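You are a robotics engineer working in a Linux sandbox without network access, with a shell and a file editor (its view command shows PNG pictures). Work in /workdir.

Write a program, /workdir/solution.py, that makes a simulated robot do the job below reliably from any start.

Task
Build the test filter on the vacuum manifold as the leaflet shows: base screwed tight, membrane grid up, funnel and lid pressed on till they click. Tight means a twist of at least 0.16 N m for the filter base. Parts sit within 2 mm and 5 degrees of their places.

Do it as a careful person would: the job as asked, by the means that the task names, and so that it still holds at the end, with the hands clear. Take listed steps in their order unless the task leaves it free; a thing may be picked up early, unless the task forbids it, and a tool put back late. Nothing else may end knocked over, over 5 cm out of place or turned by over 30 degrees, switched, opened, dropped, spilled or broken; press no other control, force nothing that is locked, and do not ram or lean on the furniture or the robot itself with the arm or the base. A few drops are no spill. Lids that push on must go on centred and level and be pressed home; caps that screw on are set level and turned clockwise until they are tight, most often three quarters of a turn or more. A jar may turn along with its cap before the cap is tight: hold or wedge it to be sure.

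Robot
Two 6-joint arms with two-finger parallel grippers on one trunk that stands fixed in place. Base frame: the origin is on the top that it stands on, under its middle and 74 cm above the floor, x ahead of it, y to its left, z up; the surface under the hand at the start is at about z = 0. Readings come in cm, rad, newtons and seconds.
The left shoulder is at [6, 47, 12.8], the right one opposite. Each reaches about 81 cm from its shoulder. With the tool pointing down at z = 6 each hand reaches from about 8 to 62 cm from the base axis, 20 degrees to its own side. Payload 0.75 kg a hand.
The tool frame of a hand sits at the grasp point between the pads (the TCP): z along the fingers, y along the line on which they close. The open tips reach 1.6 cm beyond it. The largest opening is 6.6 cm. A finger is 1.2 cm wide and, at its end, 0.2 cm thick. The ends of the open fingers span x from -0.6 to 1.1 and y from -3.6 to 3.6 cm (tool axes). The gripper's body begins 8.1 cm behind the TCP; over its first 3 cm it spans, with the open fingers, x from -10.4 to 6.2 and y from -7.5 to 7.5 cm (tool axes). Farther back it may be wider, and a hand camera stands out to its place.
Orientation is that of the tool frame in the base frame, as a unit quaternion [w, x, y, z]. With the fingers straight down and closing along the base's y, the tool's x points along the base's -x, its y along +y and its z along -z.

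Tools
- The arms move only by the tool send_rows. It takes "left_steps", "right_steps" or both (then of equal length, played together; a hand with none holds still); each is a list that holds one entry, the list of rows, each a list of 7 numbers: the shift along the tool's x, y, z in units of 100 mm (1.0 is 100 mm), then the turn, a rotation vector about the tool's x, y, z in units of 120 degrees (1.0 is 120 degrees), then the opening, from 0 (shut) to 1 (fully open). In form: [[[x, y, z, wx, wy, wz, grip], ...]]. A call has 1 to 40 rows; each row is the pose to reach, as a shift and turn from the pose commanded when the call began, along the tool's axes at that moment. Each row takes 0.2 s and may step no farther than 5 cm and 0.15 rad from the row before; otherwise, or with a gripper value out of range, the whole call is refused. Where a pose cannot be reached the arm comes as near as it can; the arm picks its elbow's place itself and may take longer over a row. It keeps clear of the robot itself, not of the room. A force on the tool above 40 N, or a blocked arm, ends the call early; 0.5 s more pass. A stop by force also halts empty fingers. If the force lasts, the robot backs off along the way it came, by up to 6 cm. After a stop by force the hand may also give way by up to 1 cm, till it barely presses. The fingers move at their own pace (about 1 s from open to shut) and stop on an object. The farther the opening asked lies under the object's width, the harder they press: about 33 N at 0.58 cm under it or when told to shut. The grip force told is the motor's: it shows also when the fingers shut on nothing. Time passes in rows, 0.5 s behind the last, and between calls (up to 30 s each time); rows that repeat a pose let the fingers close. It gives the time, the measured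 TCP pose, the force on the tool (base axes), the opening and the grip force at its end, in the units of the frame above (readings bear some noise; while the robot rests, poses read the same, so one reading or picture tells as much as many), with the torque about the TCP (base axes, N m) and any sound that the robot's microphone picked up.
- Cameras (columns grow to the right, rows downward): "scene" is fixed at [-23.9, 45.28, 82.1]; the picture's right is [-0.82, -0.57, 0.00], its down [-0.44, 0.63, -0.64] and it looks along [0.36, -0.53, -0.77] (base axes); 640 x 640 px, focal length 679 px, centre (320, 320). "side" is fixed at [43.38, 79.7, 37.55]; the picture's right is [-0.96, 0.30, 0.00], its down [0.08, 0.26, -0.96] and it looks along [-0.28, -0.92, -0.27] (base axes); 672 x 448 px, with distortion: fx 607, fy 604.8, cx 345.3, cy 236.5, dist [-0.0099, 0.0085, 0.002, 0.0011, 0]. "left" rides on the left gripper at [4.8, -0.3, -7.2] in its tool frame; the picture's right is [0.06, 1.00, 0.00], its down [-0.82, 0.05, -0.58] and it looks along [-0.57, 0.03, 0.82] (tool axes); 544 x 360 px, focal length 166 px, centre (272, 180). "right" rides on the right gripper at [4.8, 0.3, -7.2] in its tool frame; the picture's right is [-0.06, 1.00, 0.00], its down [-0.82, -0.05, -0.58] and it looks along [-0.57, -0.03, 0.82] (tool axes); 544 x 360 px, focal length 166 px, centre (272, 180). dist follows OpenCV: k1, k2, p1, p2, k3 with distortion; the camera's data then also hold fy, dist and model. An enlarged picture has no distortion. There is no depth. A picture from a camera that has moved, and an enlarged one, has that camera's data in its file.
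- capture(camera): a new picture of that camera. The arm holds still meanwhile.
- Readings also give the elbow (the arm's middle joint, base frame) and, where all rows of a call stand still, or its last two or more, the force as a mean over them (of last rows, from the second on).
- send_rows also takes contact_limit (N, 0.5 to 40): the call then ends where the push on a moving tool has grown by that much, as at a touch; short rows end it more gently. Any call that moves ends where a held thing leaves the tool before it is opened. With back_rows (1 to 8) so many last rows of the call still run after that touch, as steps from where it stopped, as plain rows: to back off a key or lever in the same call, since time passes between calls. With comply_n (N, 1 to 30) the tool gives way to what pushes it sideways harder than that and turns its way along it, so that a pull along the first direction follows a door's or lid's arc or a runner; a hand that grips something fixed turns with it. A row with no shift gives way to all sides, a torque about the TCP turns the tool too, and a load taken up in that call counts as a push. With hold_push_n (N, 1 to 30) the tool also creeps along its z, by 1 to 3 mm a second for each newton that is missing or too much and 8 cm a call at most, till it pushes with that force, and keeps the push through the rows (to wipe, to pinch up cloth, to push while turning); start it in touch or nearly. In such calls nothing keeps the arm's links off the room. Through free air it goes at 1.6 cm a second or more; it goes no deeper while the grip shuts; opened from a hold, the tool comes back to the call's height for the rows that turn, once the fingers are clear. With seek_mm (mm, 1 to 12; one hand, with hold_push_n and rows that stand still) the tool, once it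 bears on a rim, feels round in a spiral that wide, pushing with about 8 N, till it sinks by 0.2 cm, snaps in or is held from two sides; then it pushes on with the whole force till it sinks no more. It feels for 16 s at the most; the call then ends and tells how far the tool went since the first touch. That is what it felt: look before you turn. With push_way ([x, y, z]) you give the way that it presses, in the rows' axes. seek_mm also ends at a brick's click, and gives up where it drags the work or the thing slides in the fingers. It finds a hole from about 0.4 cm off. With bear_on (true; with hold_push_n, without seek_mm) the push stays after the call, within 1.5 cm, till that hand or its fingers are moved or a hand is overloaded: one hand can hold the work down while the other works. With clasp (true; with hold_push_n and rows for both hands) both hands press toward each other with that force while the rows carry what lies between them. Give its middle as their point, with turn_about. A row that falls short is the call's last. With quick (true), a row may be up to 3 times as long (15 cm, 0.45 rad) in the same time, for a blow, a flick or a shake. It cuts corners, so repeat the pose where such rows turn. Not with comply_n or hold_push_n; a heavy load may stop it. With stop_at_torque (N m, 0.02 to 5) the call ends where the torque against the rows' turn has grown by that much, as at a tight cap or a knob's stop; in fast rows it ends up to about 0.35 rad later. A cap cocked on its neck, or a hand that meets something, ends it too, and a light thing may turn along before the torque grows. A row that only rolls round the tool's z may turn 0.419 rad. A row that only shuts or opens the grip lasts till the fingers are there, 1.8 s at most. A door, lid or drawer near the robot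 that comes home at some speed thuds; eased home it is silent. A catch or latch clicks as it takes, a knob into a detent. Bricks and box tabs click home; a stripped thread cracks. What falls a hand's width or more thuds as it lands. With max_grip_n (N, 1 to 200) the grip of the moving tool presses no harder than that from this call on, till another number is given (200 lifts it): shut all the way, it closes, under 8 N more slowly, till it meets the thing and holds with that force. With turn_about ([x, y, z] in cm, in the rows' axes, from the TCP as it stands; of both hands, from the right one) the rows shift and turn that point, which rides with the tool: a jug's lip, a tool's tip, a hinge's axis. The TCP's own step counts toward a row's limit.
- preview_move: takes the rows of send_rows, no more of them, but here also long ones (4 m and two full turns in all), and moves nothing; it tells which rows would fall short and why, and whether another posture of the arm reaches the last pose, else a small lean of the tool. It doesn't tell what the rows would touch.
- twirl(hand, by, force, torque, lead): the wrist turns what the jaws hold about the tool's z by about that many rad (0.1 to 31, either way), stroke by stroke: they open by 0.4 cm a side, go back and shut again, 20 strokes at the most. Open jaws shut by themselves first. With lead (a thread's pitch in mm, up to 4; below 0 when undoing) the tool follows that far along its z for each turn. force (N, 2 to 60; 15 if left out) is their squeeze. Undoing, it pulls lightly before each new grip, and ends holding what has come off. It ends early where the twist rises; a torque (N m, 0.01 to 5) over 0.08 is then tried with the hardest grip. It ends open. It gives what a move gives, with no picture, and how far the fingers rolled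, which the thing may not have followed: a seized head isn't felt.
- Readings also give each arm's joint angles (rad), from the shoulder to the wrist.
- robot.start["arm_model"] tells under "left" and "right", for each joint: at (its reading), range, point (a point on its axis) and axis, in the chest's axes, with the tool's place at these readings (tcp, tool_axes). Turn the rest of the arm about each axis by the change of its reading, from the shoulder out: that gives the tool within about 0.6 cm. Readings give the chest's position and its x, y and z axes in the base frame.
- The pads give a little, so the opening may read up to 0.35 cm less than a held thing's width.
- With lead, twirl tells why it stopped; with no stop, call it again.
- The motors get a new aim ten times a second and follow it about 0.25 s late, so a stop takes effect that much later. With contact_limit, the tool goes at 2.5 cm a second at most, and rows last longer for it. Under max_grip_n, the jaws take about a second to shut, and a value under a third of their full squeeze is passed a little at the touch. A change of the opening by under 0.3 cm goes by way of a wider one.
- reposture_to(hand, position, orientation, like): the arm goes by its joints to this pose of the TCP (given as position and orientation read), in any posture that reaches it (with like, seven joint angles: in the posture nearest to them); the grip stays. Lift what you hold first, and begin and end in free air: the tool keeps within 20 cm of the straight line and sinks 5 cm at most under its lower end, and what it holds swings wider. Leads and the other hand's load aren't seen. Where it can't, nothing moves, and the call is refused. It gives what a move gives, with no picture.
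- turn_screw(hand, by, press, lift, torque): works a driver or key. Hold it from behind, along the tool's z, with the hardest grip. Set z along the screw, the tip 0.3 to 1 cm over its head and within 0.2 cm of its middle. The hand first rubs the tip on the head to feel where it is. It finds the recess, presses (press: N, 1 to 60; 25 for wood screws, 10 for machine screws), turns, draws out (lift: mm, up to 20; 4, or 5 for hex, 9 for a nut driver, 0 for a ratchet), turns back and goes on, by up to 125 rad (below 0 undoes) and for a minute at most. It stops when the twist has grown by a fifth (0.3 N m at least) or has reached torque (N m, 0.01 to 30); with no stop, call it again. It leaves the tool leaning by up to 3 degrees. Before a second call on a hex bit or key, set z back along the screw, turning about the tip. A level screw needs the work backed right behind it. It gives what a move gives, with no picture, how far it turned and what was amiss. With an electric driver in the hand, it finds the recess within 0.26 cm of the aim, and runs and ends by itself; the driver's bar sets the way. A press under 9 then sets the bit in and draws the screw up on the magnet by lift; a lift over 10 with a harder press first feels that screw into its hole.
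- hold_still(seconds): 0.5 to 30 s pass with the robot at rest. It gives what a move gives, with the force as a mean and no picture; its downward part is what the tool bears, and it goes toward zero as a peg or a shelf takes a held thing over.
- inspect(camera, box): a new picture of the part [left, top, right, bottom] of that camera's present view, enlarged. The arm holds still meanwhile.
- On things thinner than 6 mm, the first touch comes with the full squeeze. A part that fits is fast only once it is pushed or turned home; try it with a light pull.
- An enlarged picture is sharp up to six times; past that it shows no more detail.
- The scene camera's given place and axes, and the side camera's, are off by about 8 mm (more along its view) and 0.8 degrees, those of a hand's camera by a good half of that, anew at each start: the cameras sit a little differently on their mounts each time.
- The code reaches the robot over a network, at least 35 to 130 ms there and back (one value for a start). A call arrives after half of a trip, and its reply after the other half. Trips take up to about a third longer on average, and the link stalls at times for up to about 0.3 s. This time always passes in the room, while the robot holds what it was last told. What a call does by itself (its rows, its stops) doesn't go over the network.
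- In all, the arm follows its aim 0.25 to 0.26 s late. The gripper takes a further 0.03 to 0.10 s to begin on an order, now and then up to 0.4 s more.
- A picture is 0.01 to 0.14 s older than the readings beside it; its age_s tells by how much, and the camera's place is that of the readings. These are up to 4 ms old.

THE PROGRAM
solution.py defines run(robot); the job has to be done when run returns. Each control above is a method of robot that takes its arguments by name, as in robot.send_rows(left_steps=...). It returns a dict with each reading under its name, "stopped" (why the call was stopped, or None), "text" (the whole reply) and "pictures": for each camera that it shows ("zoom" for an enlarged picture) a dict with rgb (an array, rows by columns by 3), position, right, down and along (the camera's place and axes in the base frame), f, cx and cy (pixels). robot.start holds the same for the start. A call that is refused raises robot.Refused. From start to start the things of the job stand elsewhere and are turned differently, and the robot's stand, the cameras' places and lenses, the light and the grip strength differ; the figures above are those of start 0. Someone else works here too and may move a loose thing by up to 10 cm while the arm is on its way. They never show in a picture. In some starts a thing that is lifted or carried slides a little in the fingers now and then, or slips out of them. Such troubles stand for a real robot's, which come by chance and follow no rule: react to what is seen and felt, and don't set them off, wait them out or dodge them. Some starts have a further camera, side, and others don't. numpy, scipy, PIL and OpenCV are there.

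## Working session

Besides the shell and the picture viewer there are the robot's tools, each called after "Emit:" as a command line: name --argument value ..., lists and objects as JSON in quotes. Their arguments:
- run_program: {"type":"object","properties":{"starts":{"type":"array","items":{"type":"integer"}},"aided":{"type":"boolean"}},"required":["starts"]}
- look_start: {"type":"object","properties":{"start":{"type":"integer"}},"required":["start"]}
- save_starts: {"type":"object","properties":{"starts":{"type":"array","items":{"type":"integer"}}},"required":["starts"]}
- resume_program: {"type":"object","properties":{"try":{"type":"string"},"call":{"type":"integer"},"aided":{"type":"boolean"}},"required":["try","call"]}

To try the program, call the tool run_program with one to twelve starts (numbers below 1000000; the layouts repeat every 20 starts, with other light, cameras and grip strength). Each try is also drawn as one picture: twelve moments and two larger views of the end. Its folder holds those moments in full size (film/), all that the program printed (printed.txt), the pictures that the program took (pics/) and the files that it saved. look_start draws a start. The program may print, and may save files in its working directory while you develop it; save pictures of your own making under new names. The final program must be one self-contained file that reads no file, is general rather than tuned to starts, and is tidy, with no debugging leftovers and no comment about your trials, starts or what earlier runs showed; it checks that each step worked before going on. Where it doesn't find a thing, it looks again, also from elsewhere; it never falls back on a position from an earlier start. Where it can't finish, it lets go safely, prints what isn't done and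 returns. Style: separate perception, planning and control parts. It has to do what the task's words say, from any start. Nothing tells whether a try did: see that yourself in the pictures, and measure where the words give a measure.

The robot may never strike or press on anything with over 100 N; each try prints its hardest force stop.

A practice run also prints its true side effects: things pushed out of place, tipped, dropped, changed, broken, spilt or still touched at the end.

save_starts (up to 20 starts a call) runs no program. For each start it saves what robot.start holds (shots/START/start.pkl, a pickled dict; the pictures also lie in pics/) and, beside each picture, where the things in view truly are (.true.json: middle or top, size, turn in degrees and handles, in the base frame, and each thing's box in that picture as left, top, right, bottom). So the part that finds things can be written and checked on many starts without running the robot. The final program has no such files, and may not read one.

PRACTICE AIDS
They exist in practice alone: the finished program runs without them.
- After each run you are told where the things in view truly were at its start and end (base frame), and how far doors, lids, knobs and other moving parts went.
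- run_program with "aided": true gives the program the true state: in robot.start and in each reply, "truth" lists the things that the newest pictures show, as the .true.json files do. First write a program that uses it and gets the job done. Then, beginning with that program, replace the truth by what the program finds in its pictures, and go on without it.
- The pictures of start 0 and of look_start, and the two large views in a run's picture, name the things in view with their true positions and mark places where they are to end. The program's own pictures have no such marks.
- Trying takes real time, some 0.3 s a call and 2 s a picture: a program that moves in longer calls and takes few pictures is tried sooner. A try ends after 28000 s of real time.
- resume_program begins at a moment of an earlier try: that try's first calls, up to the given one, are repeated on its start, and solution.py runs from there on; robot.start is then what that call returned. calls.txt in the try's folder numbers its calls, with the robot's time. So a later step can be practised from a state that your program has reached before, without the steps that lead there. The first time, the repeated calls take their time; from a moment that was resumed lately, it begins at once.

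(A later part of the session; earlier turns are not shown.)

```bash
cd /workdir && cat src/f_arm.py
```

```text
# ======================================================================================
# Control: the cameras and the arms
# ======================================================================================


class Trouble(Exception):
    """A step has not worked."""


class Link:
    """Passes calls on to the robot, and counts the snap fits that are heard to be fast."""

    def __init__(self, robot):
        self.robot, self.start = robot, robot.start
        self.clicks = self.snaps = 0

    def call(self, name, **arguments):
        try:
            reply = getattr(self.robot, name)(**arguments)
        except self.robot.Refused as refusal:
            raise Trouble(f"the robot has refused a call ({refusal})") from refusal
        for sound in re.findall("snap|click|pop", " ".join(re.findall("heard:.*", reply["text"]))):
            self.clicks += sound != "pop"
            self.snaps = max(self.snaps - 1, 0) if sound == "pop" else self.snaps + 1
        return reply


class Eye:
    """A camera, and the pose of what carries it."""
    sight = 2.0             # how far aside its measures can be trusted, in heights of the camera

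    def __init__(self, link, name, pose=np.eye(4)):
        picture = link.start["pictures"][name]
        self.link, self.name, self.pose = link, name, pose
        self.mount = inverse(pose) @ camera_pose(picture)       # where the robot says it sits on its carrier
        self.camera = self.mount                                # where it has been measured to sit
        self.bench = bench_colour(picture["rgb"])
        self.first = View(picture, self.bench)

    def look(self, points=None):
        """A view in the base frame, enlarged about the points if any are given."""
        if points is None:
            picture = self.link.call("capture", camera=self.name)["pictures"][self.name]
        else:
            pixels = self.first.project(apply(self.first.camera @ inverse(self.pose @ self.camera), points))
            box = zoom_box(pixels, self.first.size)
            picture = self.link.call("inspect", camera=self.name, box=box)["pictures"]["zoom"]
        self.pose = camera_pose(picture) @ inverse(self.mount)
        return View(picture, self.bench, self.pose @ self.camera)

    def fingers(self):
        return []

    def measure_part(self, part, guess, shift, tilt, search):
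        view = self.look(apply(guess, part_body(part, 0.5 + 0.7 * search)))
        seen_through = part is FUNNEL and reach_down(part, guess, self.pose) > 0
        hidden = cover(view, [] if seen_through else self.fingers())
        fallen = part.drums and tilt_of(guess) > 0.5
        fit = fit_shape(view, lambda eye: solid_contours(part, eye) if fallen else rim_contours(part.rims, eye),
                        guess, shift, tilt, search, hidden)
        if part is DISC:        # its empty recess in the base has the same outline
            fit.support *= 1 - view.share("orange", apply(fit.pose, round_body([(1.2, DISC.height)]))).mean()
        return fit

    def track(self, part, pose):
        """The pose of a part that has just been seen at about that one."""
        fit = self.measure_part(part, pose, 0.5, 0.03, 0.6)
        if fit.support < 0.45:
            raise Trouble("it is not seen clearly")
        return fit.pose

    def identify(self, part, spot, any_way_up=False):
        """The part's pose, if a close look shows it at that spot."""
        fit = self.measure_part(part, upright(spot), (1.5, 1.5, 0.3), 0.05, 1.0)
        if any_way_up and part.lies and fit.support < 0.8:
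            view = self.look(spot + part_body(part, 3.5))
            other = fit_any_way_up(view, part, spot, cover(view, self.fingers()))
            fit = other if tilt_of(other.pose) > 0.5 and other.support > 0.6 else fit
        if fit.support < 0.5 or fit.count < 30:
            return None
        if part is DISC and self.identify(RING, spot) is not None:      # the membrane has the same outline
            return None
        return fit.pose


class Arm(Eye):
    """An arm with the camera on its gripper. All poses are as this arm reads them."""
    sight = 1.2

    def __init__(self, link, hand):
        self.hand, self.opening = hand, 1.0
        self.note(link.start)
        super().__init__(link, hand, self.pose)
        self.home = pointing_down(FEET[hand] * (0, 0.9, 0) + (21, 0, 30), 0)

    def note(self, reply):
        w, *xyz = reply[f"{self.hand}_orientation"]
        self.pose = make_pose(reply[f"{self.hand}_position"], Rotation.from_quat([*xyz, w]).as_matrix())
        self.width, self.elbow = reply[f"{self.hand}_width"], np.array(reply[f"{self.hand}_elbow"])
        self.force = np.array(reply[f"{self.hand}_ft_force"])
        return reply

    # ---- moving -----------------------------------------------------------------------

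    def steps(self, path, origin):
        rows, last = [], np.zeros(3)
        for leg in (inverse(origin) @ pose for pose in path):
            vector = turn_vector(leg[:3, :3])
            if np.linalg.norm(vector - last) > np.pi:       # more than half a turn from the origin
                vector *= 1 - 2 * np.pi / np.linalg.norm(vector)
            rows.append([*leg[:3, 3] / 10, *vector / (2 * np.pi / 3), self.opening])
            last = vector
        return {f"{self.hand}_steps": [np.array(rows).tolist()]}

    def send(self, path, origin, **options):
        return self.note(self.link.call("send_rows", **self.steps(path, origin), **options))

    def preview(self, route):
        """What the robot has against a route; nothing if it is in reach."""
        path = fill_in([self.pose] + route, 8.0, 0.5)
        text = self.link.call("preview_move", **self.steps(path, self.pose))["text"]
        return text if "fall short" in text else ""

    def follow(self, route, stride=3.0, **options):
        """Moves along straight legs through these poses."""
        path = [self.pose] + fill_in([self.pose] + route, stride)
        for first in range(0, len(path) - 1, 40):
            reply = self.send(path[first + 1:first + 41], path[first], **options)
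            if reply["stopped"]:
                raise Trouble(reply["stopped"])

    def settle(self, goal, across, along, stride=0.5, slack=3.5):
        """Creeps to a pose, against the joints' friction, till the readings agree with it.

        It rises or sinks in short strides, and sinks only while it is in line with the goal. It
        gives up where it bears or pulls on something, or trails the way down by more than the slack.
        """
        start, asked = self.pose[2, 3], 0.0
        for _ in range(14 + int(abs(goal[2, 3] - start) / stride)):
            error = offset(self.pose, goal)
            if aside(self.pose, goal) < across and abs(error[2]) < along and np.linalg.norm(error[3:]) < 0.02:
                return
            step = error * (0.8, 0.8, 0.8, 0.4, 0.4, 0.7)
            in_line = aside(self.pose, goal) < across + 0.12
            step[2] = np.clip(step[2], -stride * in_line, stride * (1.0 if in_line else 0.5))
            asked += step[2]
            if self.pose[2, 3] - start - asked > slack or -np.sign(asked) * self.force[2] > 18:
                return
            self.follow([make_pose(self.pose[:3, 3] + step[:3], turn(step[3:]) @ self.pose[:3, :3])], 1.0)

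    def guide(self, aim, gaps, across):
        """Comes down to each of these heights over a goal that aim() measures anew; gives the goal."""
        goal = aim()
        for gap in gaps:
            for _ in range(3):
                self.settle(over(goal, self.pose, gap), across + 0.03 * gap, 0.12 + 0.1 * gap)
                if self.pose[2, 3] - goal[2, 3] > gap + 1.0:
                    raise Trouble("something is in the way")
                goal = aim()
                if aside(self.pose, over(goal, self.pose, gap)) < 2 * across + 0.03 * gap:
                    break
        return goal

    def grip(self, width):
        self.opening = float(np.clip(width / OPENING, 0, 1))
        self.send([self.pose] * 3, self.pose)

    def push(self, force, path=None, **options):
        """Bears straight down with that force: on the spot, or along a path that begins where the tool is."""
        path = path or [self.pose] * 7
        self.send(path, path[0], hold_push_n=force, push_way=(-self.pose[2, :3]).tolist(), **options)

    def ease_off(self):
        """Takes the push off what the tool bears on."""
        for _ in range(3):
            if self.force[2] > 7:
                self.follow([raised(self.pose, 0.3)])

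    def swing(self, angle):
        """Swings the tool down about a point of the upper arm.

        That loads shoulder and elbow as a force from straight below does, and leaves the wrist
        slack, so that what the fingers press on is not shoved sideways.
        """
        pivot = make_pose(0.6 * (FEET[self.hand] + UP * SHOULDER) + 0.4 * self.elbow)
        axis = turn(UP * bearing(self.hand, self.pose[:3, 3]))[:, 1]
        angles = np.linspace(0, angle, int(abs(angle) / 0.02) + 2)[1:]
        self.send([pivot @ make_pose(rotation=turn(axis * a)) @ inverse(pivot) @ self.pose for a in angles], self.pose)

    def roll(self, angle, pace, **options):
        """Turns clockwise about the tool's own axis, by that pace a row; tells whether it has been stopped."""
        angles = np.linspace(0, angle, int(abs(angle) / pace) + 2)[1:]
        path = [self.pose @ make_pose(rotation=turn((0, 0, angle))) for angle in angles]
        return bool(self.send(path, self.pose, **options)["stopped"])

    # ---- looking ----------------------------------------------------------------------

    def fingers(self):
        return [apply(self.pose, body) for body in finger_bodies(self.width)]

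    def looks_down(self, pose):
        """Whether the camera has a useful view of the bench with the tool in that pose."""
        return (pose @ self.camera)[2, 2] < -0.25

    def calibrate(self):
        """Measures where the camera sits from how it sees the open fingertips."""
        self.bench = bench_colour(self.look().rgb)
        view = self.look(apply(self.pose, [(x, y, z) for x in (-1, 2) for y in (-5, 5) for z in (-1, 2.5)]))
        fit = fit_shape(view, lambda eye: finger_contours(self.width), self.pose, 0.8, 0.008, 1.5)
        if fit.support > 0.8:
            self.camera = inverse(fit.pose) @ view.camera
        return fit.support > 0.8

    def measure_manifold(self, guess, built, tilt, search, load=None):
        """Fits the manifold's plate; then tilts that pose till the parts built on it fit as well."""
        view = self.look(apply(guess, rectangle(*PLATE[:2] + 1 + 0.6 * search, PLATE[2], 2)))
        carried = [apply(load.pose, part_body(load.part))] if load else []
        hidden = cover(view, self.fingers() + carried + [apply(guess, body) for body in manifold_bodies(built)])
        fit = fit_shape(view, lambda eye: plate_contours(), guess, (2, 2, 0.5), tilt, search, hidden)
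        if built:
            hidden = cover(view, self.fingers() + ([] if load and load.part is FUNNEL else carried))
            stack = refine_shape(view, lambda eye: stack_contours(built, eye), fit.pose, 0.01, 0.02,
                                 view.focal / 14, hidden)
            fit.pose = stack.pose if stack.count > 12 else fit.pose
        return fit
```

Emit:
run_program --starts '[340,341,342,343,344,345,346,347,348,349,350,351]'

```text
start 340: the program ran to its end; ended at 710 s after 777 calls; force stops 0; side effects: none; picture: runs/055_start340/film.png
truly, at the start (base frame, cm): support disc middle [31.2, 22.0, 0.5], turned 89.0 degrees; membrane ring middle [16.1, -36.8, 0.5], turned -167.0 degrees; filter base middle [28.6, -19.3, 1.8], turned 140.0 degrees; filter funnel middle [28.5, 1.0, 3.8], turned 145.0 degrees; vented lid middle [10.1, 32.0, 1.3], turned 159.0 degrees; leaflet middle [51.2, -4.2, 13.3], turned -89.0 degrees
truly, at the end (base frame, cm): support disc middle [18.0, -5.0, 11.2], turned -56.0 degrees; membrane ring middle [18.0, -5.0, 11.6], turned -45.0 degrees; filter base middle [18.0, -5.0, 9.3], turned 92.0 degrees; filter funnel middle [18.0, -5.0, 14.5], turned 80.0 degrees; vented lid middle [18.0, -5.0, 18.8], turned 108.0 degrees
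The filter is built.

start 341: the program ran to its end; ended at 787 s after 837 calls; force stops 0; side effects: none; picture: runs/055_start341/film.png
truly, at the start (base frame, cm): support disc middle [32.0, 16.6, 0.5], turned -159.0 degrees; membrane ring middle [6.0, -33.7, 0.5], turned -25.0 degrees; filter base middle [1.5, -14.9, 1.8], turned -6.0 degrees; filter funnel middle [19.5, 15.7, 3.8], turned 66.0 degrees; vented lid middle [0.2, 23.3, 1.3], turned -119.0 degrees; leaflet middle [43.5, -14.8, 13.3], turned -103.0 degrees
truly, at the end (base frame, cm): support disc middle [18.0, -5.0, 11.2], turned 154.0 degrees; membrane ring middle [18.0, -5.0, 11.6], turned 56.0 degrees; filter base middle [18.0, -5.0, 9.3], turned -59.0 degrees; filter funnel middle [18.0, -5.0, 14.5], turned 8.0 degrees; vented lid middle [18.0, -5.0, 18.8], turned -140.0 degrees; leaflet middle [43.5, -14.8, 13.3], turned -103.0 degrees
The filter is built.

start 342: the program ran to its end; ended at 748 s after 864 calls; force stops 0; side effects: none; picture: runs/055_start342/film.png
truly, at the start (base frame, cm): support disc middle [20.0, 6.1, 0.5], turned 104.0 degrees; membrane ring middle [8.5, 22.5, 0.5], turned 56.0 degrees; filter base middle [17.5, 21.3, 1.8], turned 28.0 degrees; filter funnel middle [7.7, -12.4, 3.8], turned -51.0 degrees; vented lid middle [22.4, -9.0, 1.3], turned 22.0 degrees
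truly, at the end (base frame, cm): support disc middle [12.0, 5.0, 11.2], turned -84.0 degrees; membrane ring middle [12.1, 5.0, 11.6], turned 97.0 degrees; filter base middle [12.0, 5.0, 9.3], turned 128.0 degrees; filter funnel middle [12.0, 5.0, 14.5], turned 10.0 degrees; vented lid middle [12.0, 5.0, 18.8], turned 95.0 degrees
support disc: stopped in row 7 (left hand): the held thing left the tool; the commanded pose is now the measured one
support disc: it is not seen clearly
The filter is built.

start 343: the program ran to its end; ended at 790 s after 827 calls; force stops 0; side effects: none; picture: runs/055_start343/film.png
truly, at the start (base frame, cm): support disc middle [30.8, 11.8, 0.5], turned 0.0 degrees; membrane ring middle [12.6, -25.7, 0.5], turned 63.0 degrees; filter base middle [29.6, -10.3, 1.8], turned -116.0 degrees; filter funnel middle [9.5, 32.3, 3.8], turned 40.0 degrees; vented lid middle [0.6, 20.4, 1.3], turned -17.0 degrees; leaflet middle [48.9, -1.4, 13.3], turned -89.0 degrees
truly, at the end (base frame, cm): support disc middle [18.0, 4.9, 11.2], turned 53.0 degrees; membrane ring middle [18.0, 4.9, 11.6], turned 69.0 degrees; filter base middle [18.0, 5.0, 9.3], turned -37.0 degrees; filter funnel middle [18.0, 5.0, 14.5], turned 114.0 degrees; vented lid middle [18.0, 5.0, 18.8], turned 77.0 degrees
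membrane ring: stopped in row 11 (left hand): the held thing left the tool; the commanded pose is now the measured one
The filter is built.

start 344: the program ran to its end; ended at 568 s after 668 calls; force stops 0; side effects: none; picture: runs/055_start344/film.png
truly, at the start (base frame, cm): support disc middle [24.1, 39.6, 0.5], turned -73.0 degrees; membrane ring middle [5.7, -9.3, 0.5], turned 128.0 degrees; filter base middle [20.1, -17.1, 1.8], turned -146.0 degrees; filter funnel middle [9.1, 12.6, 3.8], turned 50.0 degrees; vented lid middle [16.2, 28.8, 1.3], turned 50.0 degrees
truly, at the end (base frame, cm): membrane ring middle [18.0, 5.0, 11.6], turned 144.0 degrees; filter base middle [18.0, 5.0, 9.3], turned -11.0 degrees; filter funnel middle [18.0, 5.0, 14.5], turned 134.0 degrees; vented lid middle [18.0, 5.0, 18.8], turned 117.0 degrees
filter base: it is not seen clearly
The filter is built.

start 345: the program ran to its end; ended at 739 s after 834 calls; force stops 0; side effects: none; picture: runs/055_start345/film.png
truly, at the start (base frame, cm): support disc middle [1.5, 8.7, 0.5], turned -96.0 degrees; membrane ring middle [25.8, -7.9, 0.5], turned -130.0 degrees; filter base middle [15.4, -15.4, 1.8], turned 73.0 degrees; filter funnel middle [3.7, -11.6, 3.8], turned -136.0 degrees; vented lid middle [24.7, 19.8, 1.3], turned 10.0 degrees; leaflet middle [47.2, -4.0, 13.3], turned -96.0 degrees
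truly, at the end (base frame, cm): support disc middle [18.0, 5.0, 11.2], turned -26.0 degrees; membrane ring middle [18.0, 4.9, 11.6], turned -88.0 degrees; filter base middle [18.0, 5.0, 9.3], turned 125.0 degrees; filter funnel middle [18.0, 5.0, 14.5], turned -88.0 degrees; vented lid middle [18.0, 5.0, 18.8], turned 66.0 degrees
filter base: it is not seen clearly
membrane ring: something is in the way
The filter is built.

start 346: the program ran to its end; ended at 731 s after 796 calls; force stops 0; side effects: none; picture: runs/055_start346/film.png
truly, at the start (base frame, cm): support disc middle [7.4, 10.0, 0.5], turned -177.0 degrees; membrane ring middle [11.3, -23.1, 0.5], turned -93.0 degrees; filter base middle [10.8, -7.4, 1.8], turned 85.0 degrees; filter funnel middle [15.4, 16.0, 3.8], turned -48.0 degrees; vented lid middle [35.7, 10.1, 1.3], turned 85.0 degrees; leaflet middle [43.6, -18.9, 13.3], turned -91.0 degrees
truly, at the end (base frame, cm): support disc middle [18.0, -5.0, 11.2], turned 128.0 degrees; membrane ring middle [18.0, -5.0, 11.6], turned 173.0 degrees; filter base middle [18.0, -5.0, 9.3], turned 97.0 degrees; filter funnel middle [18.0, -5.0, 14.5], turned -146.0 degrees; vented lid middle [18.0, -5.0, 18.8], turned -8.0 degrees; leaflet middle [43.6, -18.9, 13.3], turned -91.0 degrees
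The filter is built.

start 347: the program ran to its end; ended at 955 s after 1070 calls; force stops 0; side effects: none; picture: runs/055_start347/film.png
truly, at the start (base frame, cm): support disc middle [15.5, -33.2, 0.5], turned 70.0 degrees; membrane ring middle [30.1, 22.3, 0.5], turned 76.0 degrees; filter base middle [20.6, 4.8, 1.8], turned 36.0 degrees; filter funnel middle [28.2, -21.6, 3.8], turned -65.0 degrees; vented lid middle [30.2, -8.8, 1.3], turned 12.0 degrees
truly, at the end (base frame, cm): support disc middle [12.0, 5.0, 11.2], turned 148.0 degrees; membrane ring middle [12.0, 5.0, 11.6], turned 121.0 degrees; filter base middle [12.0, 5.0, 9.3], turned 113.0 degrees; filter funnel middle [12.0, 5.0, 14.5], turned 18.0 degrees; vented lid middle [12.0, 5.0, 18.8], turned 81.0 degrees
support disc: neither arm gets at it
support disc: it was not found on the bench
vented lid: it does not sit right
The filter is built.

start 348: the program ran to its end; ended at 950 s after 1135 calls; force stops 0; side effects: none; picture: runs/055_start348/film.png
truly, at the start (base frame, cm): support disc middle [7.1, -10.0, 0.5], turned 51.0 degrees; membrane ring middle [18.5, -21.1, 0.5], turned 75.0 degrees; filter base middle [29.5, -31.5, 1.8], turned -149.0 degrees; filter funnel middle [21.9, 22.3, 3.8], turned 18.0 degrees; vented lid middle [9.5, 14.9, 1.3], turned -28.0 degrees; leaflet middle [39.1, 2.0, 13.3], turned -88.0 degrees
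truly, at the end (base frame, cm): support disc middle [18.0, -5.0, 11.2], turned 4.0 degrees; membrane ring middle [18.0, -5.0, 11.6], turned 29.0 degrees; filter base middle [18.0, -5.0, 9.3], turned 133.0 degrees; filter funnel middle [18.0, -5.0, 14.5], turned -52.0 degrees; vented lid middle [18.0, -5.0, 18.8], turned -123.0 degrees
support disc: it is not seen clearly
support disc: neither arm gets at it
support disc: it was not found on the bench
membrane ring: stopped in row 12 (right hand): the held thing left the tool; the commanded pose is now the measured one
filter funnel: something is in the way
The filter is built.

start 349: the program ran to its end; ended at 714 s after 822 calls; force stops 0; side effects: none; picture: runs/055_start349/film.png
truly, at the start (base frame, cm): support disc middle [9.4, -5.5, 0.5], turned -36.0 degrees; membrane ring middle [10.2, -17.2, 0.5], turned 62.0 degrees; filter base middle [2.4, -29.6, 1.8], turned -68.0 degrees; filter funnel middle [16.0, 29.9, 3.8], turned 58.0 degrees; vented lid middle [9.9, 5.3, 1.3], turned -101.0 degrees; leaflet middle [42.8, -15.9, 13.3], turned -90.0 degrees
truly, at the end (base frame, cm): support disc middle [18.0, -5.0, 11.2], turned 55.0 degrees; membrane ring middle [18.0, -5.0, 11.6], turned 40.0 degrees; filter base middle [18.0, -5.0, 9.3], turned -166.0 degrees; filter funnel middle [18.0, -5.0, 14.5], turned 18.0 degrees; vented lid middle [18.0, -5.0, 18.8], turned 126.0 degrees; leaflet middle [42.8, -15.9, 13.3], turned -90.0 degrees
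The filter is built.

start 350: the program ran to its end; ended at 717 s after 791 calls; force stops 0; side effects: none; picture: runs/055_start350/film.png
truly, at the start (base frame, cm): support disc middle [33.7, 19.5, 0.5], turned -33.0 degrees; membrane ring middle [9.7, -0.1, 0.5], turned 153.0 degrees; filter base middle [3.1, -20.1, 1.8], turned 33.0 degrees; filter funnel middle [20.9, 19.4, 3.8], turned -125.0 degrees; vented lid middle [10.7, 18.4, 1.3], turned 45.0 degrees; leaflet middle [38.5, -11.5, 13.3], turned -104.0 degrees
truly, at the end (base frame, cm): support disc middle [18.0, -5.0, 11.2], turned 151.0 degrees; membrane ring middle [18.0, -5.0, 11.6], turned 142.0 degrees; filter base middle [18.0, -5.0, 9.3], turned -59.0 degrees; filter funnel middle [18.0, -5.0, 14.5], turned 121.0 degrees; vented lid middle [18.0, -5.0, 18.8], turned -63.0 degrees; leaflet middle [38.5, -11.5, 13.3], turned -104.0 degrees
The filter is built.

start 351: the program ran to its end; ended at 753 s after 855 calls; force stops 0; side effects: none; picture: runs/055_start351/film.png
truly, at the start (base frame, cm): support disc middle [2.9, 24.9, 0.5], turned -144.0 degrees; membrane ring middle [15.5, -18.4, 0.5], turned -47.0 degrees; filter base middle [33.1, -4.1, 1.8], turned 162.0 degrees; filter funnel middle [3.4, 12.0, 3.8], turned 160.0 degrees; vented lid middle [17.8, 36.9, 1.3], turned 104.0 degrees
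truly, at the end (base frame, cm): support disc middle [18.0, 5.0, 11.2], turned -35.0 degrees; membrane ring middle [18.0, 5.0, 11.6], turned -6.0 degrees; filter base middle [18.0, 5.0, 9.3], turned -136.0 degrees; filter funnel middle [18.0, 5.0, 14.5], turned -99.0 degrees; vented lid middle [18.0, 5.0, 18.8], turned 152.0 degrees
filter funnel: it is not seen clearly
The filter is built.
```

View /workdir/runs/055_start344/film.png

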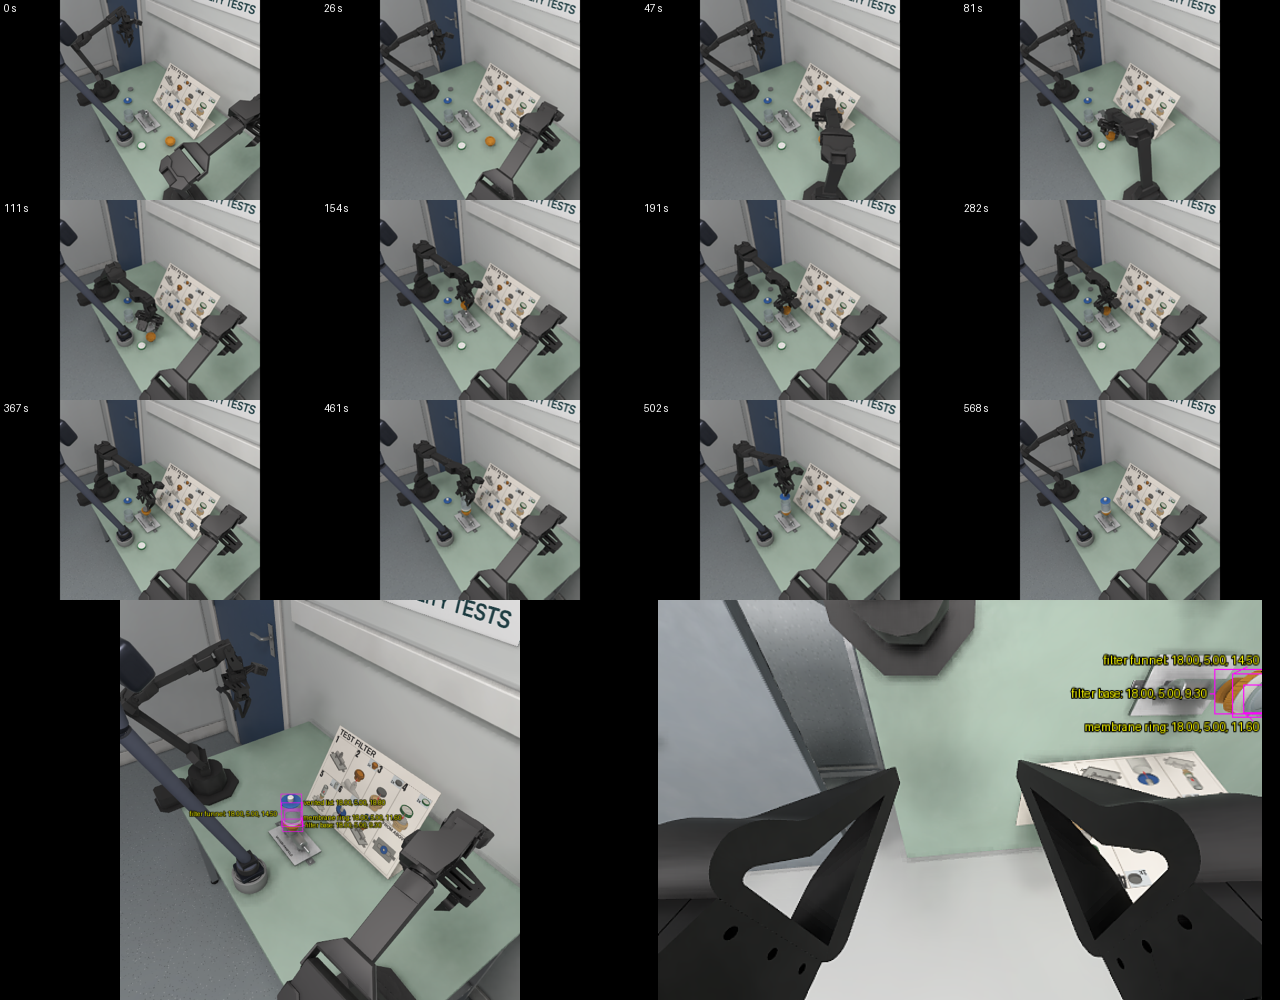

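```bash
cd /workdir && ls runs/055_start347 runs/055_start347/pics | head -30; head -5 runs/055_start347/calls.txt | cut -c1-250; cat runs/055_start347/printed.txt; du -sh runs; df -h /workdir | tail -1
```

```text
runs/055_start347:
calls.txt
film
film.png
pics
printed.txt
solution.py

runs/055_start347/pics:
000_left.json
000_left.png
000_right.json
000_right.png
000_scene.json
000_scene.png
000_side.json
000_side.png
003_left.json
003_left.png
004_zoom.json
004_zoom.png
009_right.json
009_right.png
010_zoom.json
010_zoom.png
012_scene.json
012_scene.png
015_left.json
015_left.png
016_zoom.json
1 1.2 s send_rows
2 3.6 s send_rows
3 3.7 s capture
4 3.8 s inspect
5 5.5 s send_rows
support disc: neither arm gets at it
support disc: it was not found on the bench
vented lid: it does not sit right
The filter is built.
3.5G	runs
/dev/vda        252G  5.0G   77G   7% /
```

```bash
cd /workdir && cat mont.py | head -40; awk '$2>335 && $2<420 && ($4=="inspect"||$4=="capture")' runs/055_start344/calls.txt | tr '\n' ';'; echo; ls runs/055_start344/pics | grep png | tr '\n' ' '
```

```text
import sys,cv2,numpy as np
# usage: mont.py out cols width files...
out,cols,w=sys.argv[1],int(sys.argv[2]),int(sys.argv[3]); ims=[]
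for f in sys.argv[4:]:
    i=cv2.imread(f); i=cv2.resize(i,(w,int(i.shape[0]*w/i.shape[1])),interpolation=cv2.INTER_AREA if w<i.shape[1] else cv2.INTER_CUBIC)
    cv2.putText(i,f.split('/')[-1][:-4],(3,12),0,0.4,(0,255,255),1); ims.append(i)
h=max(i.shape[0] for i in ims); ims=[np.pad(i,((0,h-i.shape[0]),(0,0),(0,0))) for i in ims]
while len(ims)%cols: ims.append(ims[0]*0)
cv2.imwrite(out,np.vstack([np.hstack(ims[k:k+cols]) for k in range(0,len(ims),cols)]))
359 335.3 s inspect;365 340.0 s inspect;368 347.1 s inspect;369 347.1 s inspect;370 347.3 s inspect;379 353.4 s inspect;380 353.5 s inspect;384 355.8 s inspect;390 359.9 s inspect;399 366.8 s inspect;400 366.9 s inspect;401 366.9 s capture;402 367.2 s inspect;403 367.6 s inspect;404 368.0 s inspect;408 372.6 s capture;409 372.7 s inspect;412 375.6 s inspect;415 377.2 s inspect;422 381.8 s inspect;430 387.8 s inspect;433 392.5 s inspect;434 392.6 s inspect;435 392.6 s inspect;447 401.3 s inspect;448 401.4 s inspect;454 405.2 s inspect;455 405.3 s inspect;459 407.6 s inspect;460 407.7 s inspect;469 415.0 s inspect;470 415.1 s inspect;471 415.2 s capture;472 415.5 s inspect;473 415.8 s inspect;474 417.0 s inspect;
000_left.png 000_right.png 000_scene.png 000_side.png 003_left.png 004_zoom.png 009_right.png 010_zoom.png 012_scene.png 015_left.png 016_zoom.png 017_left.png 018_zoom.png 019_zoom.png 021_zoom.png 022_zoom.png 023_scene.png 024_zoom.png 025_zoom.png 026_zoom.png 027_zoom.png 028_zoom.png 029_zoom.png 030_zoom.png 031_zoom.png 032_zoom.png 033_zoom.png 034_scene.png 035_zoom.png 036_zoom.png 037_zoom.png 038_zoom.png 039_zoom.png 046_right.png 047_zoom.png 048_zoom.png 049_zoom.png 053_zoom.png 065_right.png 066_zoom.png 067_zoom.png 068_zoom.png 069_scene.png 070_zoom.png 071_zoom.png 072_zoom.png 073_zoom.png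 078_right.png 079_zoom.png 080_zoom.png 081_zoom.png 084_zoom.png 090_zoom.png 095_zoom.png 101_zoom.png 114_zoom.png 120_zoom.png 155_scene.png 156_zoom.png 157_zoom.png 158_zoom.png 159_zoom.png 160_zoom.png 161_zoom.png 169_left.png 170_zoom.png 171_zoom.png 174_zoom.png 179_zoom.png 185_zoom.png 198_zoom.png 204_zoom.png 209_zoom.png 216_zoom.png 219_zoom.png 225_zoom.png 229_zoom.png 230_zoom.png 231_zoom.png 242_zoom.png 243_zoom.png 246_zoom.png 247_zoom.png 253_zoom.png 254_zoom.png 258_zoom.png 264_zoom.png 274_zoom.png 282_zoom.png 290_zoom.png 295_zoom.png 305_zoom.png 307_zoom.png 314_zoom.png 316_zoom.png 321_zoom.png 323_zoom.png 328_zoom.png 330_zoom.png 338_zoom.png 341_zoom.png 345_zoom.png 347_zoom.png 351_zoom.png 352_zoom.png 365_zoom.png 366_zoom.png 367_scene.png 368_zoom.png 369_zoom.png 370_zoom.png 371_zoom.png 372_zoom.png 373_zoom.png 374_zoom.png 375_zoom.png 376_zoom.png 380_left.png 381_zoom.png 382_zoom.png 383_zoom.png 386_zoom.png 390_zoom.png 394_zoom.png 401_zoom.png 404_zoom.png 405_zoom.png 406_zoom.png 415_zoom.png 416_zoom.png 421_zoom.png 427_zoom.png 436_zoom.png 437_zoom.png 438_scene.png 439_zoom.png 440_zoom.png 441_zoom.png 445_left.png 446_zoom.png 449_zoom.png 452_zoom.png 459_zoom.png 468_zoom.png 471_zoom.png 472_zoom.png 473_zoom.png 485_zoom.png 486_zoom.png 492_zoom.png 493_zoom.png 498_zoom.png 499_zoom.png 508_zoom.png 509_zoom.png 510_scene.png 511_zoom.png 512_zoom.png 513_zoom.png 517_left.png 518_zoom.png 519_zoom.png 522_zoom.png 526_zoom.png 531_zoom.png 536_zoom.png 538_zoom.png 546_zoom.png 551_zoom.png 554_zoom.png 555_zoom.png 556_zoom.png 565_zoom.png 566_zoom.png 570_zoom.png 571_zoom.png 577_zoom.png 578_zoom.png 593_zoom.png 594_zoom.png 595_scene.png 596_zoom.png 600_left.png 601_zoom.png 604_zoom.png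 607_zoom.png 612_zoom.png 618_zoom.png 621_zoom.png 622_zoom.png 623_zoom.png 629_zoom.png 630_zoom.png 634_zoom.png 635_zoom.png 639_zoom.png 640_zoom.png 646_zoom.png 647_zoom.png 648_zoom.png 649_zoom.png 663_zoom.png 664_zoom.png 668_zoom.png 670_zoom.png 674_zoom.png 679_zoom.png 688_zoom.png 709_zoom.png 710_zoom.png 
```

```bash
cd /workdir/runs/055_start344/pics && python3 /workdir/mont.py /workdir/tmp/m344.png 4 330 366_zoom.png 436_zoom.png 437_zoom.png 472_zoom.png 508_zoom.png 509_zoom.png 594_zoom.png 710_zoom.png; cd /workdir/runs/055_start347/film && ls | head -20
```

```text
00_0s.png
01_29s.png
02_77s.png
03_129s.png
04_201s.png
05_290s.png
06_404s.png
07_530s.png
08_616s.png
09_717s.png
10_840s.png
11_955s.png
```

View /workdir/tmp/m344.png

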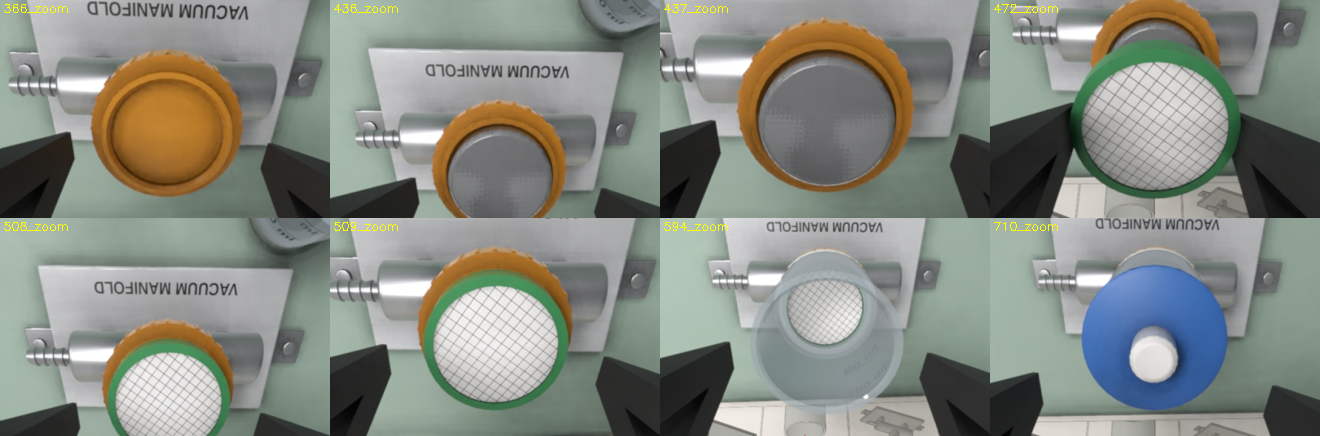

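View /workdir/runs/055_start347/film.png

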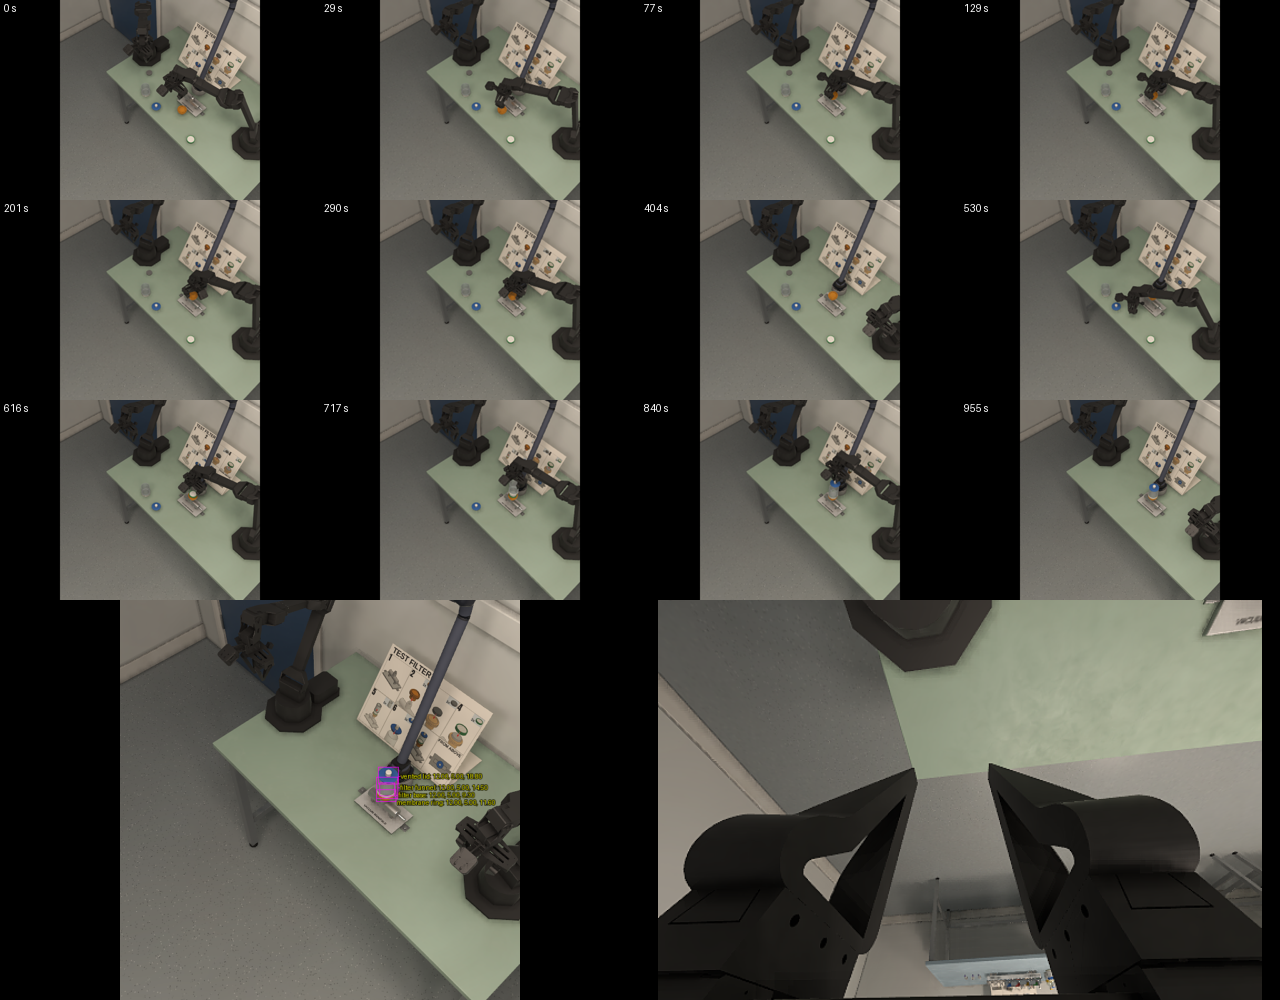

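```bash
cd /workdir && awk '$2>300 && $2<480 {printf "%s:%s:%s ", $1, $2, substr($4,1,4)}' runs/055_start347/calls.txt | cut -c1-6000; echo; ls runs/055_start347/pics | grep -E '(left|right|scene)\.png' | tr '\n' ' '
```

```text
256:300.8:send 257:301.6:send 258:302.4:send 259:303.2:send 260:303.3:insp 261:303.7:insp 262:303.9:capt 263:304.4:insp 264:304.6:insp 265:304.8:insp 266:305.3:insp 267:305.8:insp 268:306.4:insp 269:307.7:send 270:308.2:prev 271:312.8:send 272:313.1:prev 273:316.1:send 274:316.2:capt 275:316.4:insp 276:316.5:insp 277:316.9:prev 278:318.1:send 279:318.5:prev 280:318.8:prev 281:320.2:send 282:320.4:capt 283:320.5:insp 284:320.7:insp 285:321.0:prev 286:322.2:send 287:322.6:prev 288:322.8:prev 289:324.2:send 290:324.3:capt 291:324.5:insp 292:324.6:insp 293:324.9:prev 294:326.2:send 295:326.6:prev 296:326.8:prev 297:328.2:send 298:328.3:capt 299:328.5:insp 300:328.6:insp 301:328.9:prev 302:330.2:send 303:331.4:send 304:332.2:send 305:333.1:send 306:333.9:send 307:334.8:send 308:335.6:send 309:336.4:send 310:337.2:send 311:338.2:send 312:338.3:capt 313:338.5:insp 314:338.8:insp 315:339.4:capt 316:339.7:insp 317:339.9:insp 318:340.1:insp 319:340.4:insp 320:340.6:insp 321:340.9:insp 322:341.3:insp 323:341.7:insp 324:342.2:insp 325:342.6:prev 326:345.2:send 327:345.3:capt 328:345.7:insp 329:345.9:insp 330:346.1:insp 331:346.4:insp 332:346.6:insp 333:346.9:insp 334:347.4:insp 335:347.8:insp 336:348.3:insp 337:348.6:prev 338:352.4:send 339:352.5:capt 340:352.8:insp 341:353.0:insp 342:353.2:insp 343:353.4:insp 344:353.6:insp 345:353.8:insp 346:354.1:insp 347:354.5:prev 348:358.3:send 349:358.6:prev 350:362.4:send 351:362.5:capt 352:362.7:insp 353:362.9:insp 354:363.1:insp 355:363.4:insp 356:363.6:insp 357:363.8:insp 358:364.2:insp 359:364.7:prev 360:368.5:send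 361:368.8:prev 362:372.6:send 363:372.7:capt 364:372.9:insp 365:373.1:insp 366:373.3:insp 367:373.4:insp 368:373.6:insp 369:373.9:insp 370:374.1:insp 371:374.4:insp 372:374.9:prev 373:378.7:send 374:378.9:prev 375:382.7:send 376:382.8:capt 377:383.1:insp 378:383.3:insp 379:383.5:insp 380:383.9:insp 381:384.1:insp 382:384.3:insp 383:384.8:insp 384:385.2:insp 385:385.5:prev 386:389.3:send 387:389.5:prev 388:395.6:send 389:395.7:capt 390:395.9:insp 391:396.2:insp 392:396.6:insp 393:396.8:insp 394:397.0:insp 395:397.2:insp 396:397.6:insp 397:397.9:insp 398:398.5:prev 399:404.5:send 400:404.7:prev 401:410.9:send 402:411.1:capt 403:411.3:insp 404:411.5:insp 405:411.8:insp 406:412.0:insp 407:412.2:insp 408:412.4:insp 409:412.6:insp 410:412.9:insp 411:413.4:insp 412:413.8:insp 413:414.0:prev 414:420.1:send 415:420.2:prev 416:422.7:send 417:422.8:capt 418:423.0:insp 419:423.2:insp 420:423.5:insp 421:423.7:insp 422:423.9:insp 423:424.1:insp 424:424.4:insp 425:424.9:prev 426:427.5:send 427:427.7:prev 428:430.1:send 429:430.2:capt 430:430.5:insp 431:430.7:insp 432:430.9:insp 433:431.1:insp 434:431.3:insp 435:431.6:insp 436:432.0:insp 437:432.4:insp 438:432.8:prev 439:435.2:send 440:435.7:prev 441:440.3:send 442:440.4:insp 443:440.5:insp 444:440.7:insp 445:441.0:capt 446:441.3:insp 447:441.8:insp 448:442.3:insp 449:442.7:insp 450:442.9:insp 451:443.1:insp 452:444.4:send 453:444.9:prev 454:449.6:send 455:449.9:prev 456:452.9:send 457:453.0:capt 458:453.2:insp 459:453.4:insp 460:453.6:prev 461:454.8:send 462:455.2:prev 463:455.5:prev 464:456.9:send 465:457.0:capt 466:457.2:insp 467:457.4:insp 468:457.6:prev 469:458.8:send 470:459.2:prev 471:459.5:prev 472:460.9:send 473:461.0:capt 474:461.2:insp 475:461.4:insp 476:461.6:prev 477:463.4:send 478:463.5:insp 479:464.3:send 480:465.1:send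 481:465.9:send 482:466.1:insp 483:466.9:send 484:467.7:send 485:468.5:send 486:468.6:insp 487:470.3:send 488:471.1:send 489:471.9:send 490:472.8:send 491:473.6:send 492:473.7:insp 493:474.2:prev 494:479.6:send 

000_left.png 000_right.png 000_scene.png 003_left.png 009_right.png 012_scene.png 015_left.png 020_left.png 022_left.png 025_scene.png 034_scene.png 044_left.png 291_scene.png 303_right.png 312_right.png 320_right.png 328_right.png 343_right.png 346_scene.png 358_scene.png 370_left.png 382_right.png 395_left.png 408_right.png 422_left.png 436_right.png 451_left.png 464_right.png 480_scene.png 492_right.png 500_right.png 508_right.png 559_scene.png 572_left.png 638_scene.png 645_left.png 709_scene.png 718_right.png 778_scene.png 787_left.png 860_scene.png 867_right.png 921_scene.png 928_left.png 
```

```bash
cd /workdir && awk '$2>250 && $2<520 {printf "%s:%s ", $1, substr($4,1,1)}' runs/055_start348/calls.txt | cut -c1-6000; echo; ls runs/055_start348/pics | grep -E '(left|right|scene)\.png' | tr '\n' ' '; cat hooks.py; cat lg
```

```text
229:s 230:s 231:s 232:s 233:s 234:s 235:c 236:i 237:i 238:i 239:c 240:i 241:i 242:i 243:i 244:i 245:i 246:i 247:i 248:s 249:p 250:s 251:c 252:i 253:i 254:p 255:s 256:p 257:p 258:s 259:c 260:i 261:i 262:i 263:p 264:s 265:p 266:p 267:s 268:c 269:i 270:i 271:i 272:p 273:s 274:p 275:p 276:s 277:c 278:i 279:i 280:i 281:p 282:s 283:p 284:s 285:p 286:p 287:p 288:p 289:p 290:p 291:p 292:p 293:p 294:p 295:p 296:p 297:p 298:s 299:s 300:c 301:i 302:i 303:i 304:i 305:i 306:i 307:i 308:i 309:c 310:i 311:i 312:i 313:i 314:i 315:i 316:i 317:i 318:p 319:s 320:c 321:i 322:i 323:i 324:i 325:i 326:i 327:i 328:p 329:s 330:p 331:s 332:c 333:i 334:i 335:i 336:i 337:i 338:i 339:i 340:p 341:s 342:p 343:s 344:c 345:i 346:i 347:i 348:i 349:i 350:i 351:i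 352:i 353:p 354:s 355:p 356:s 357:c 358:i 359:i 360:i 361:i 362:i 363:i 364:i 365:i 366:p 367:s 368:p 369:s 370:c 371:i 372:i 373:i 374:i 375:i 376:i 377:i 378:i 379:p 380:s 381:p 382:s 383:c 384:i 385:i 386:i 387:i 388:i 389:i 390:i 391:i 392:i 393:p 394:s 395:p 396:s 397:c 398:i 399:i 400:i 401:i 402:i 403:i 404:i 405:p 406:s 407:p 408:s 409:c 410:i 411:i 412:i 413:i 414:i 415:i 416:i 417:i 418:p 419:s 420:i 421:i 422:i 423:c 424:i 425:i 426:i 427:i 428:i 429:i 430:i 431:i 432:p 433:s 434:c 435:i 436:i 437:i 438:i 439:i 440:i 441:i 442:i 443:p 444:s 445:c 446:i 447:i 448:i 449:i 450:i 451:i 452:i 453:p 454:s 455:p 456:s 457:c 458:i 459:i 460:i 461:i 462:i 463:i 464:i 465:p 466:s 467:p 468:s 469:c 470:i 471:i 472:i 473:i 474:i 475:i 476:i 477:i 478:p 479:s 480:p 481:s 482:c 483:i 484:i 485:i 486:i 487:i 488:i 489:i 490:i 491:p 492:s 493:p 494:s 495:c 496:i 497:i 498:i 499:i 500:i 501:i 502:i 503:i 504:p 505:s 506:p 507:s 508:c 509:i 510:i 511:i 512:i 513:i 514:i 515:i 516:i 517:i 518:s 519:p 520:p 521:s 522:c 523:i 524:i 525:p 526:s 527:p 528:p 529:p 530:s 531:c 532:i 533:i 534:p 535:s 536:i 537:s 538:s 539:s 540:s 541:i 542:s 543:s 544:s 545:i 546:s 547:s 548:s 549:s 550:s 551:s 552:i 553:p 554:s 555:s 556:s 557:s 558:s 559:s 560:s 561:s 562:s 563:s 564:s 565:s 566:s 567:s 568:s 569:s 570:s 571:s 572:s 573:s 574:c 575:i 576:i 577:i 578:i 579:i 580:i 581:i 582:s 583:p 584:s 585:c 586:i 587:i 588:p 589:s 590:i 591:s 592:s 593:s 594:i 595:s 596:s 597:s 598:i 599:s 600:s 601:s 602:s 603:s 604:i 605:p 

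000_left.png 000_right.png 000_scene.png 003_left.png 009_right.png 012_scene.png 015_right.png 017_right.png 024_scene.png 033_scene.png 038_scene.png 047_right.png 1031_scene.png 1038_right.png 234_scene.png 245_right.png 263_right.png 267_scene.png 279_right.png 287_right.png 297_right.png 306_right.png 330_scene.png 339_scene.png 350_left.png 363_right.png 375_left.png 389_right.png 402_left.png 416_right.png 430_left.png 443_right.png 457_scene.png 468_scene.png 479_left.png 491_right.png 504_left.png 517_right.png 531_left.png 544_right.png 558_right.png 568_right.png 612_scene.png 623_right.png 685_scene.png 691_right.png 727_right.png 729_scene.png 735_right.png 797_scene.png 806_left.png 881_scene.png 890_right.png 976_scene.png 983_left.png 

import sys; sys.path.insert(0,'/workdir')
import dev; dev.hook(globals())
#!/bin/bash
# brief log: ./lg runs/NNN_startS [extra-regex]
grep -aE "=====|!!!|PLACED|heard|STOP|END|put_down|twirl|${2:-zzzz}" $1/log.txt | cut -c1-${W:-170}
```

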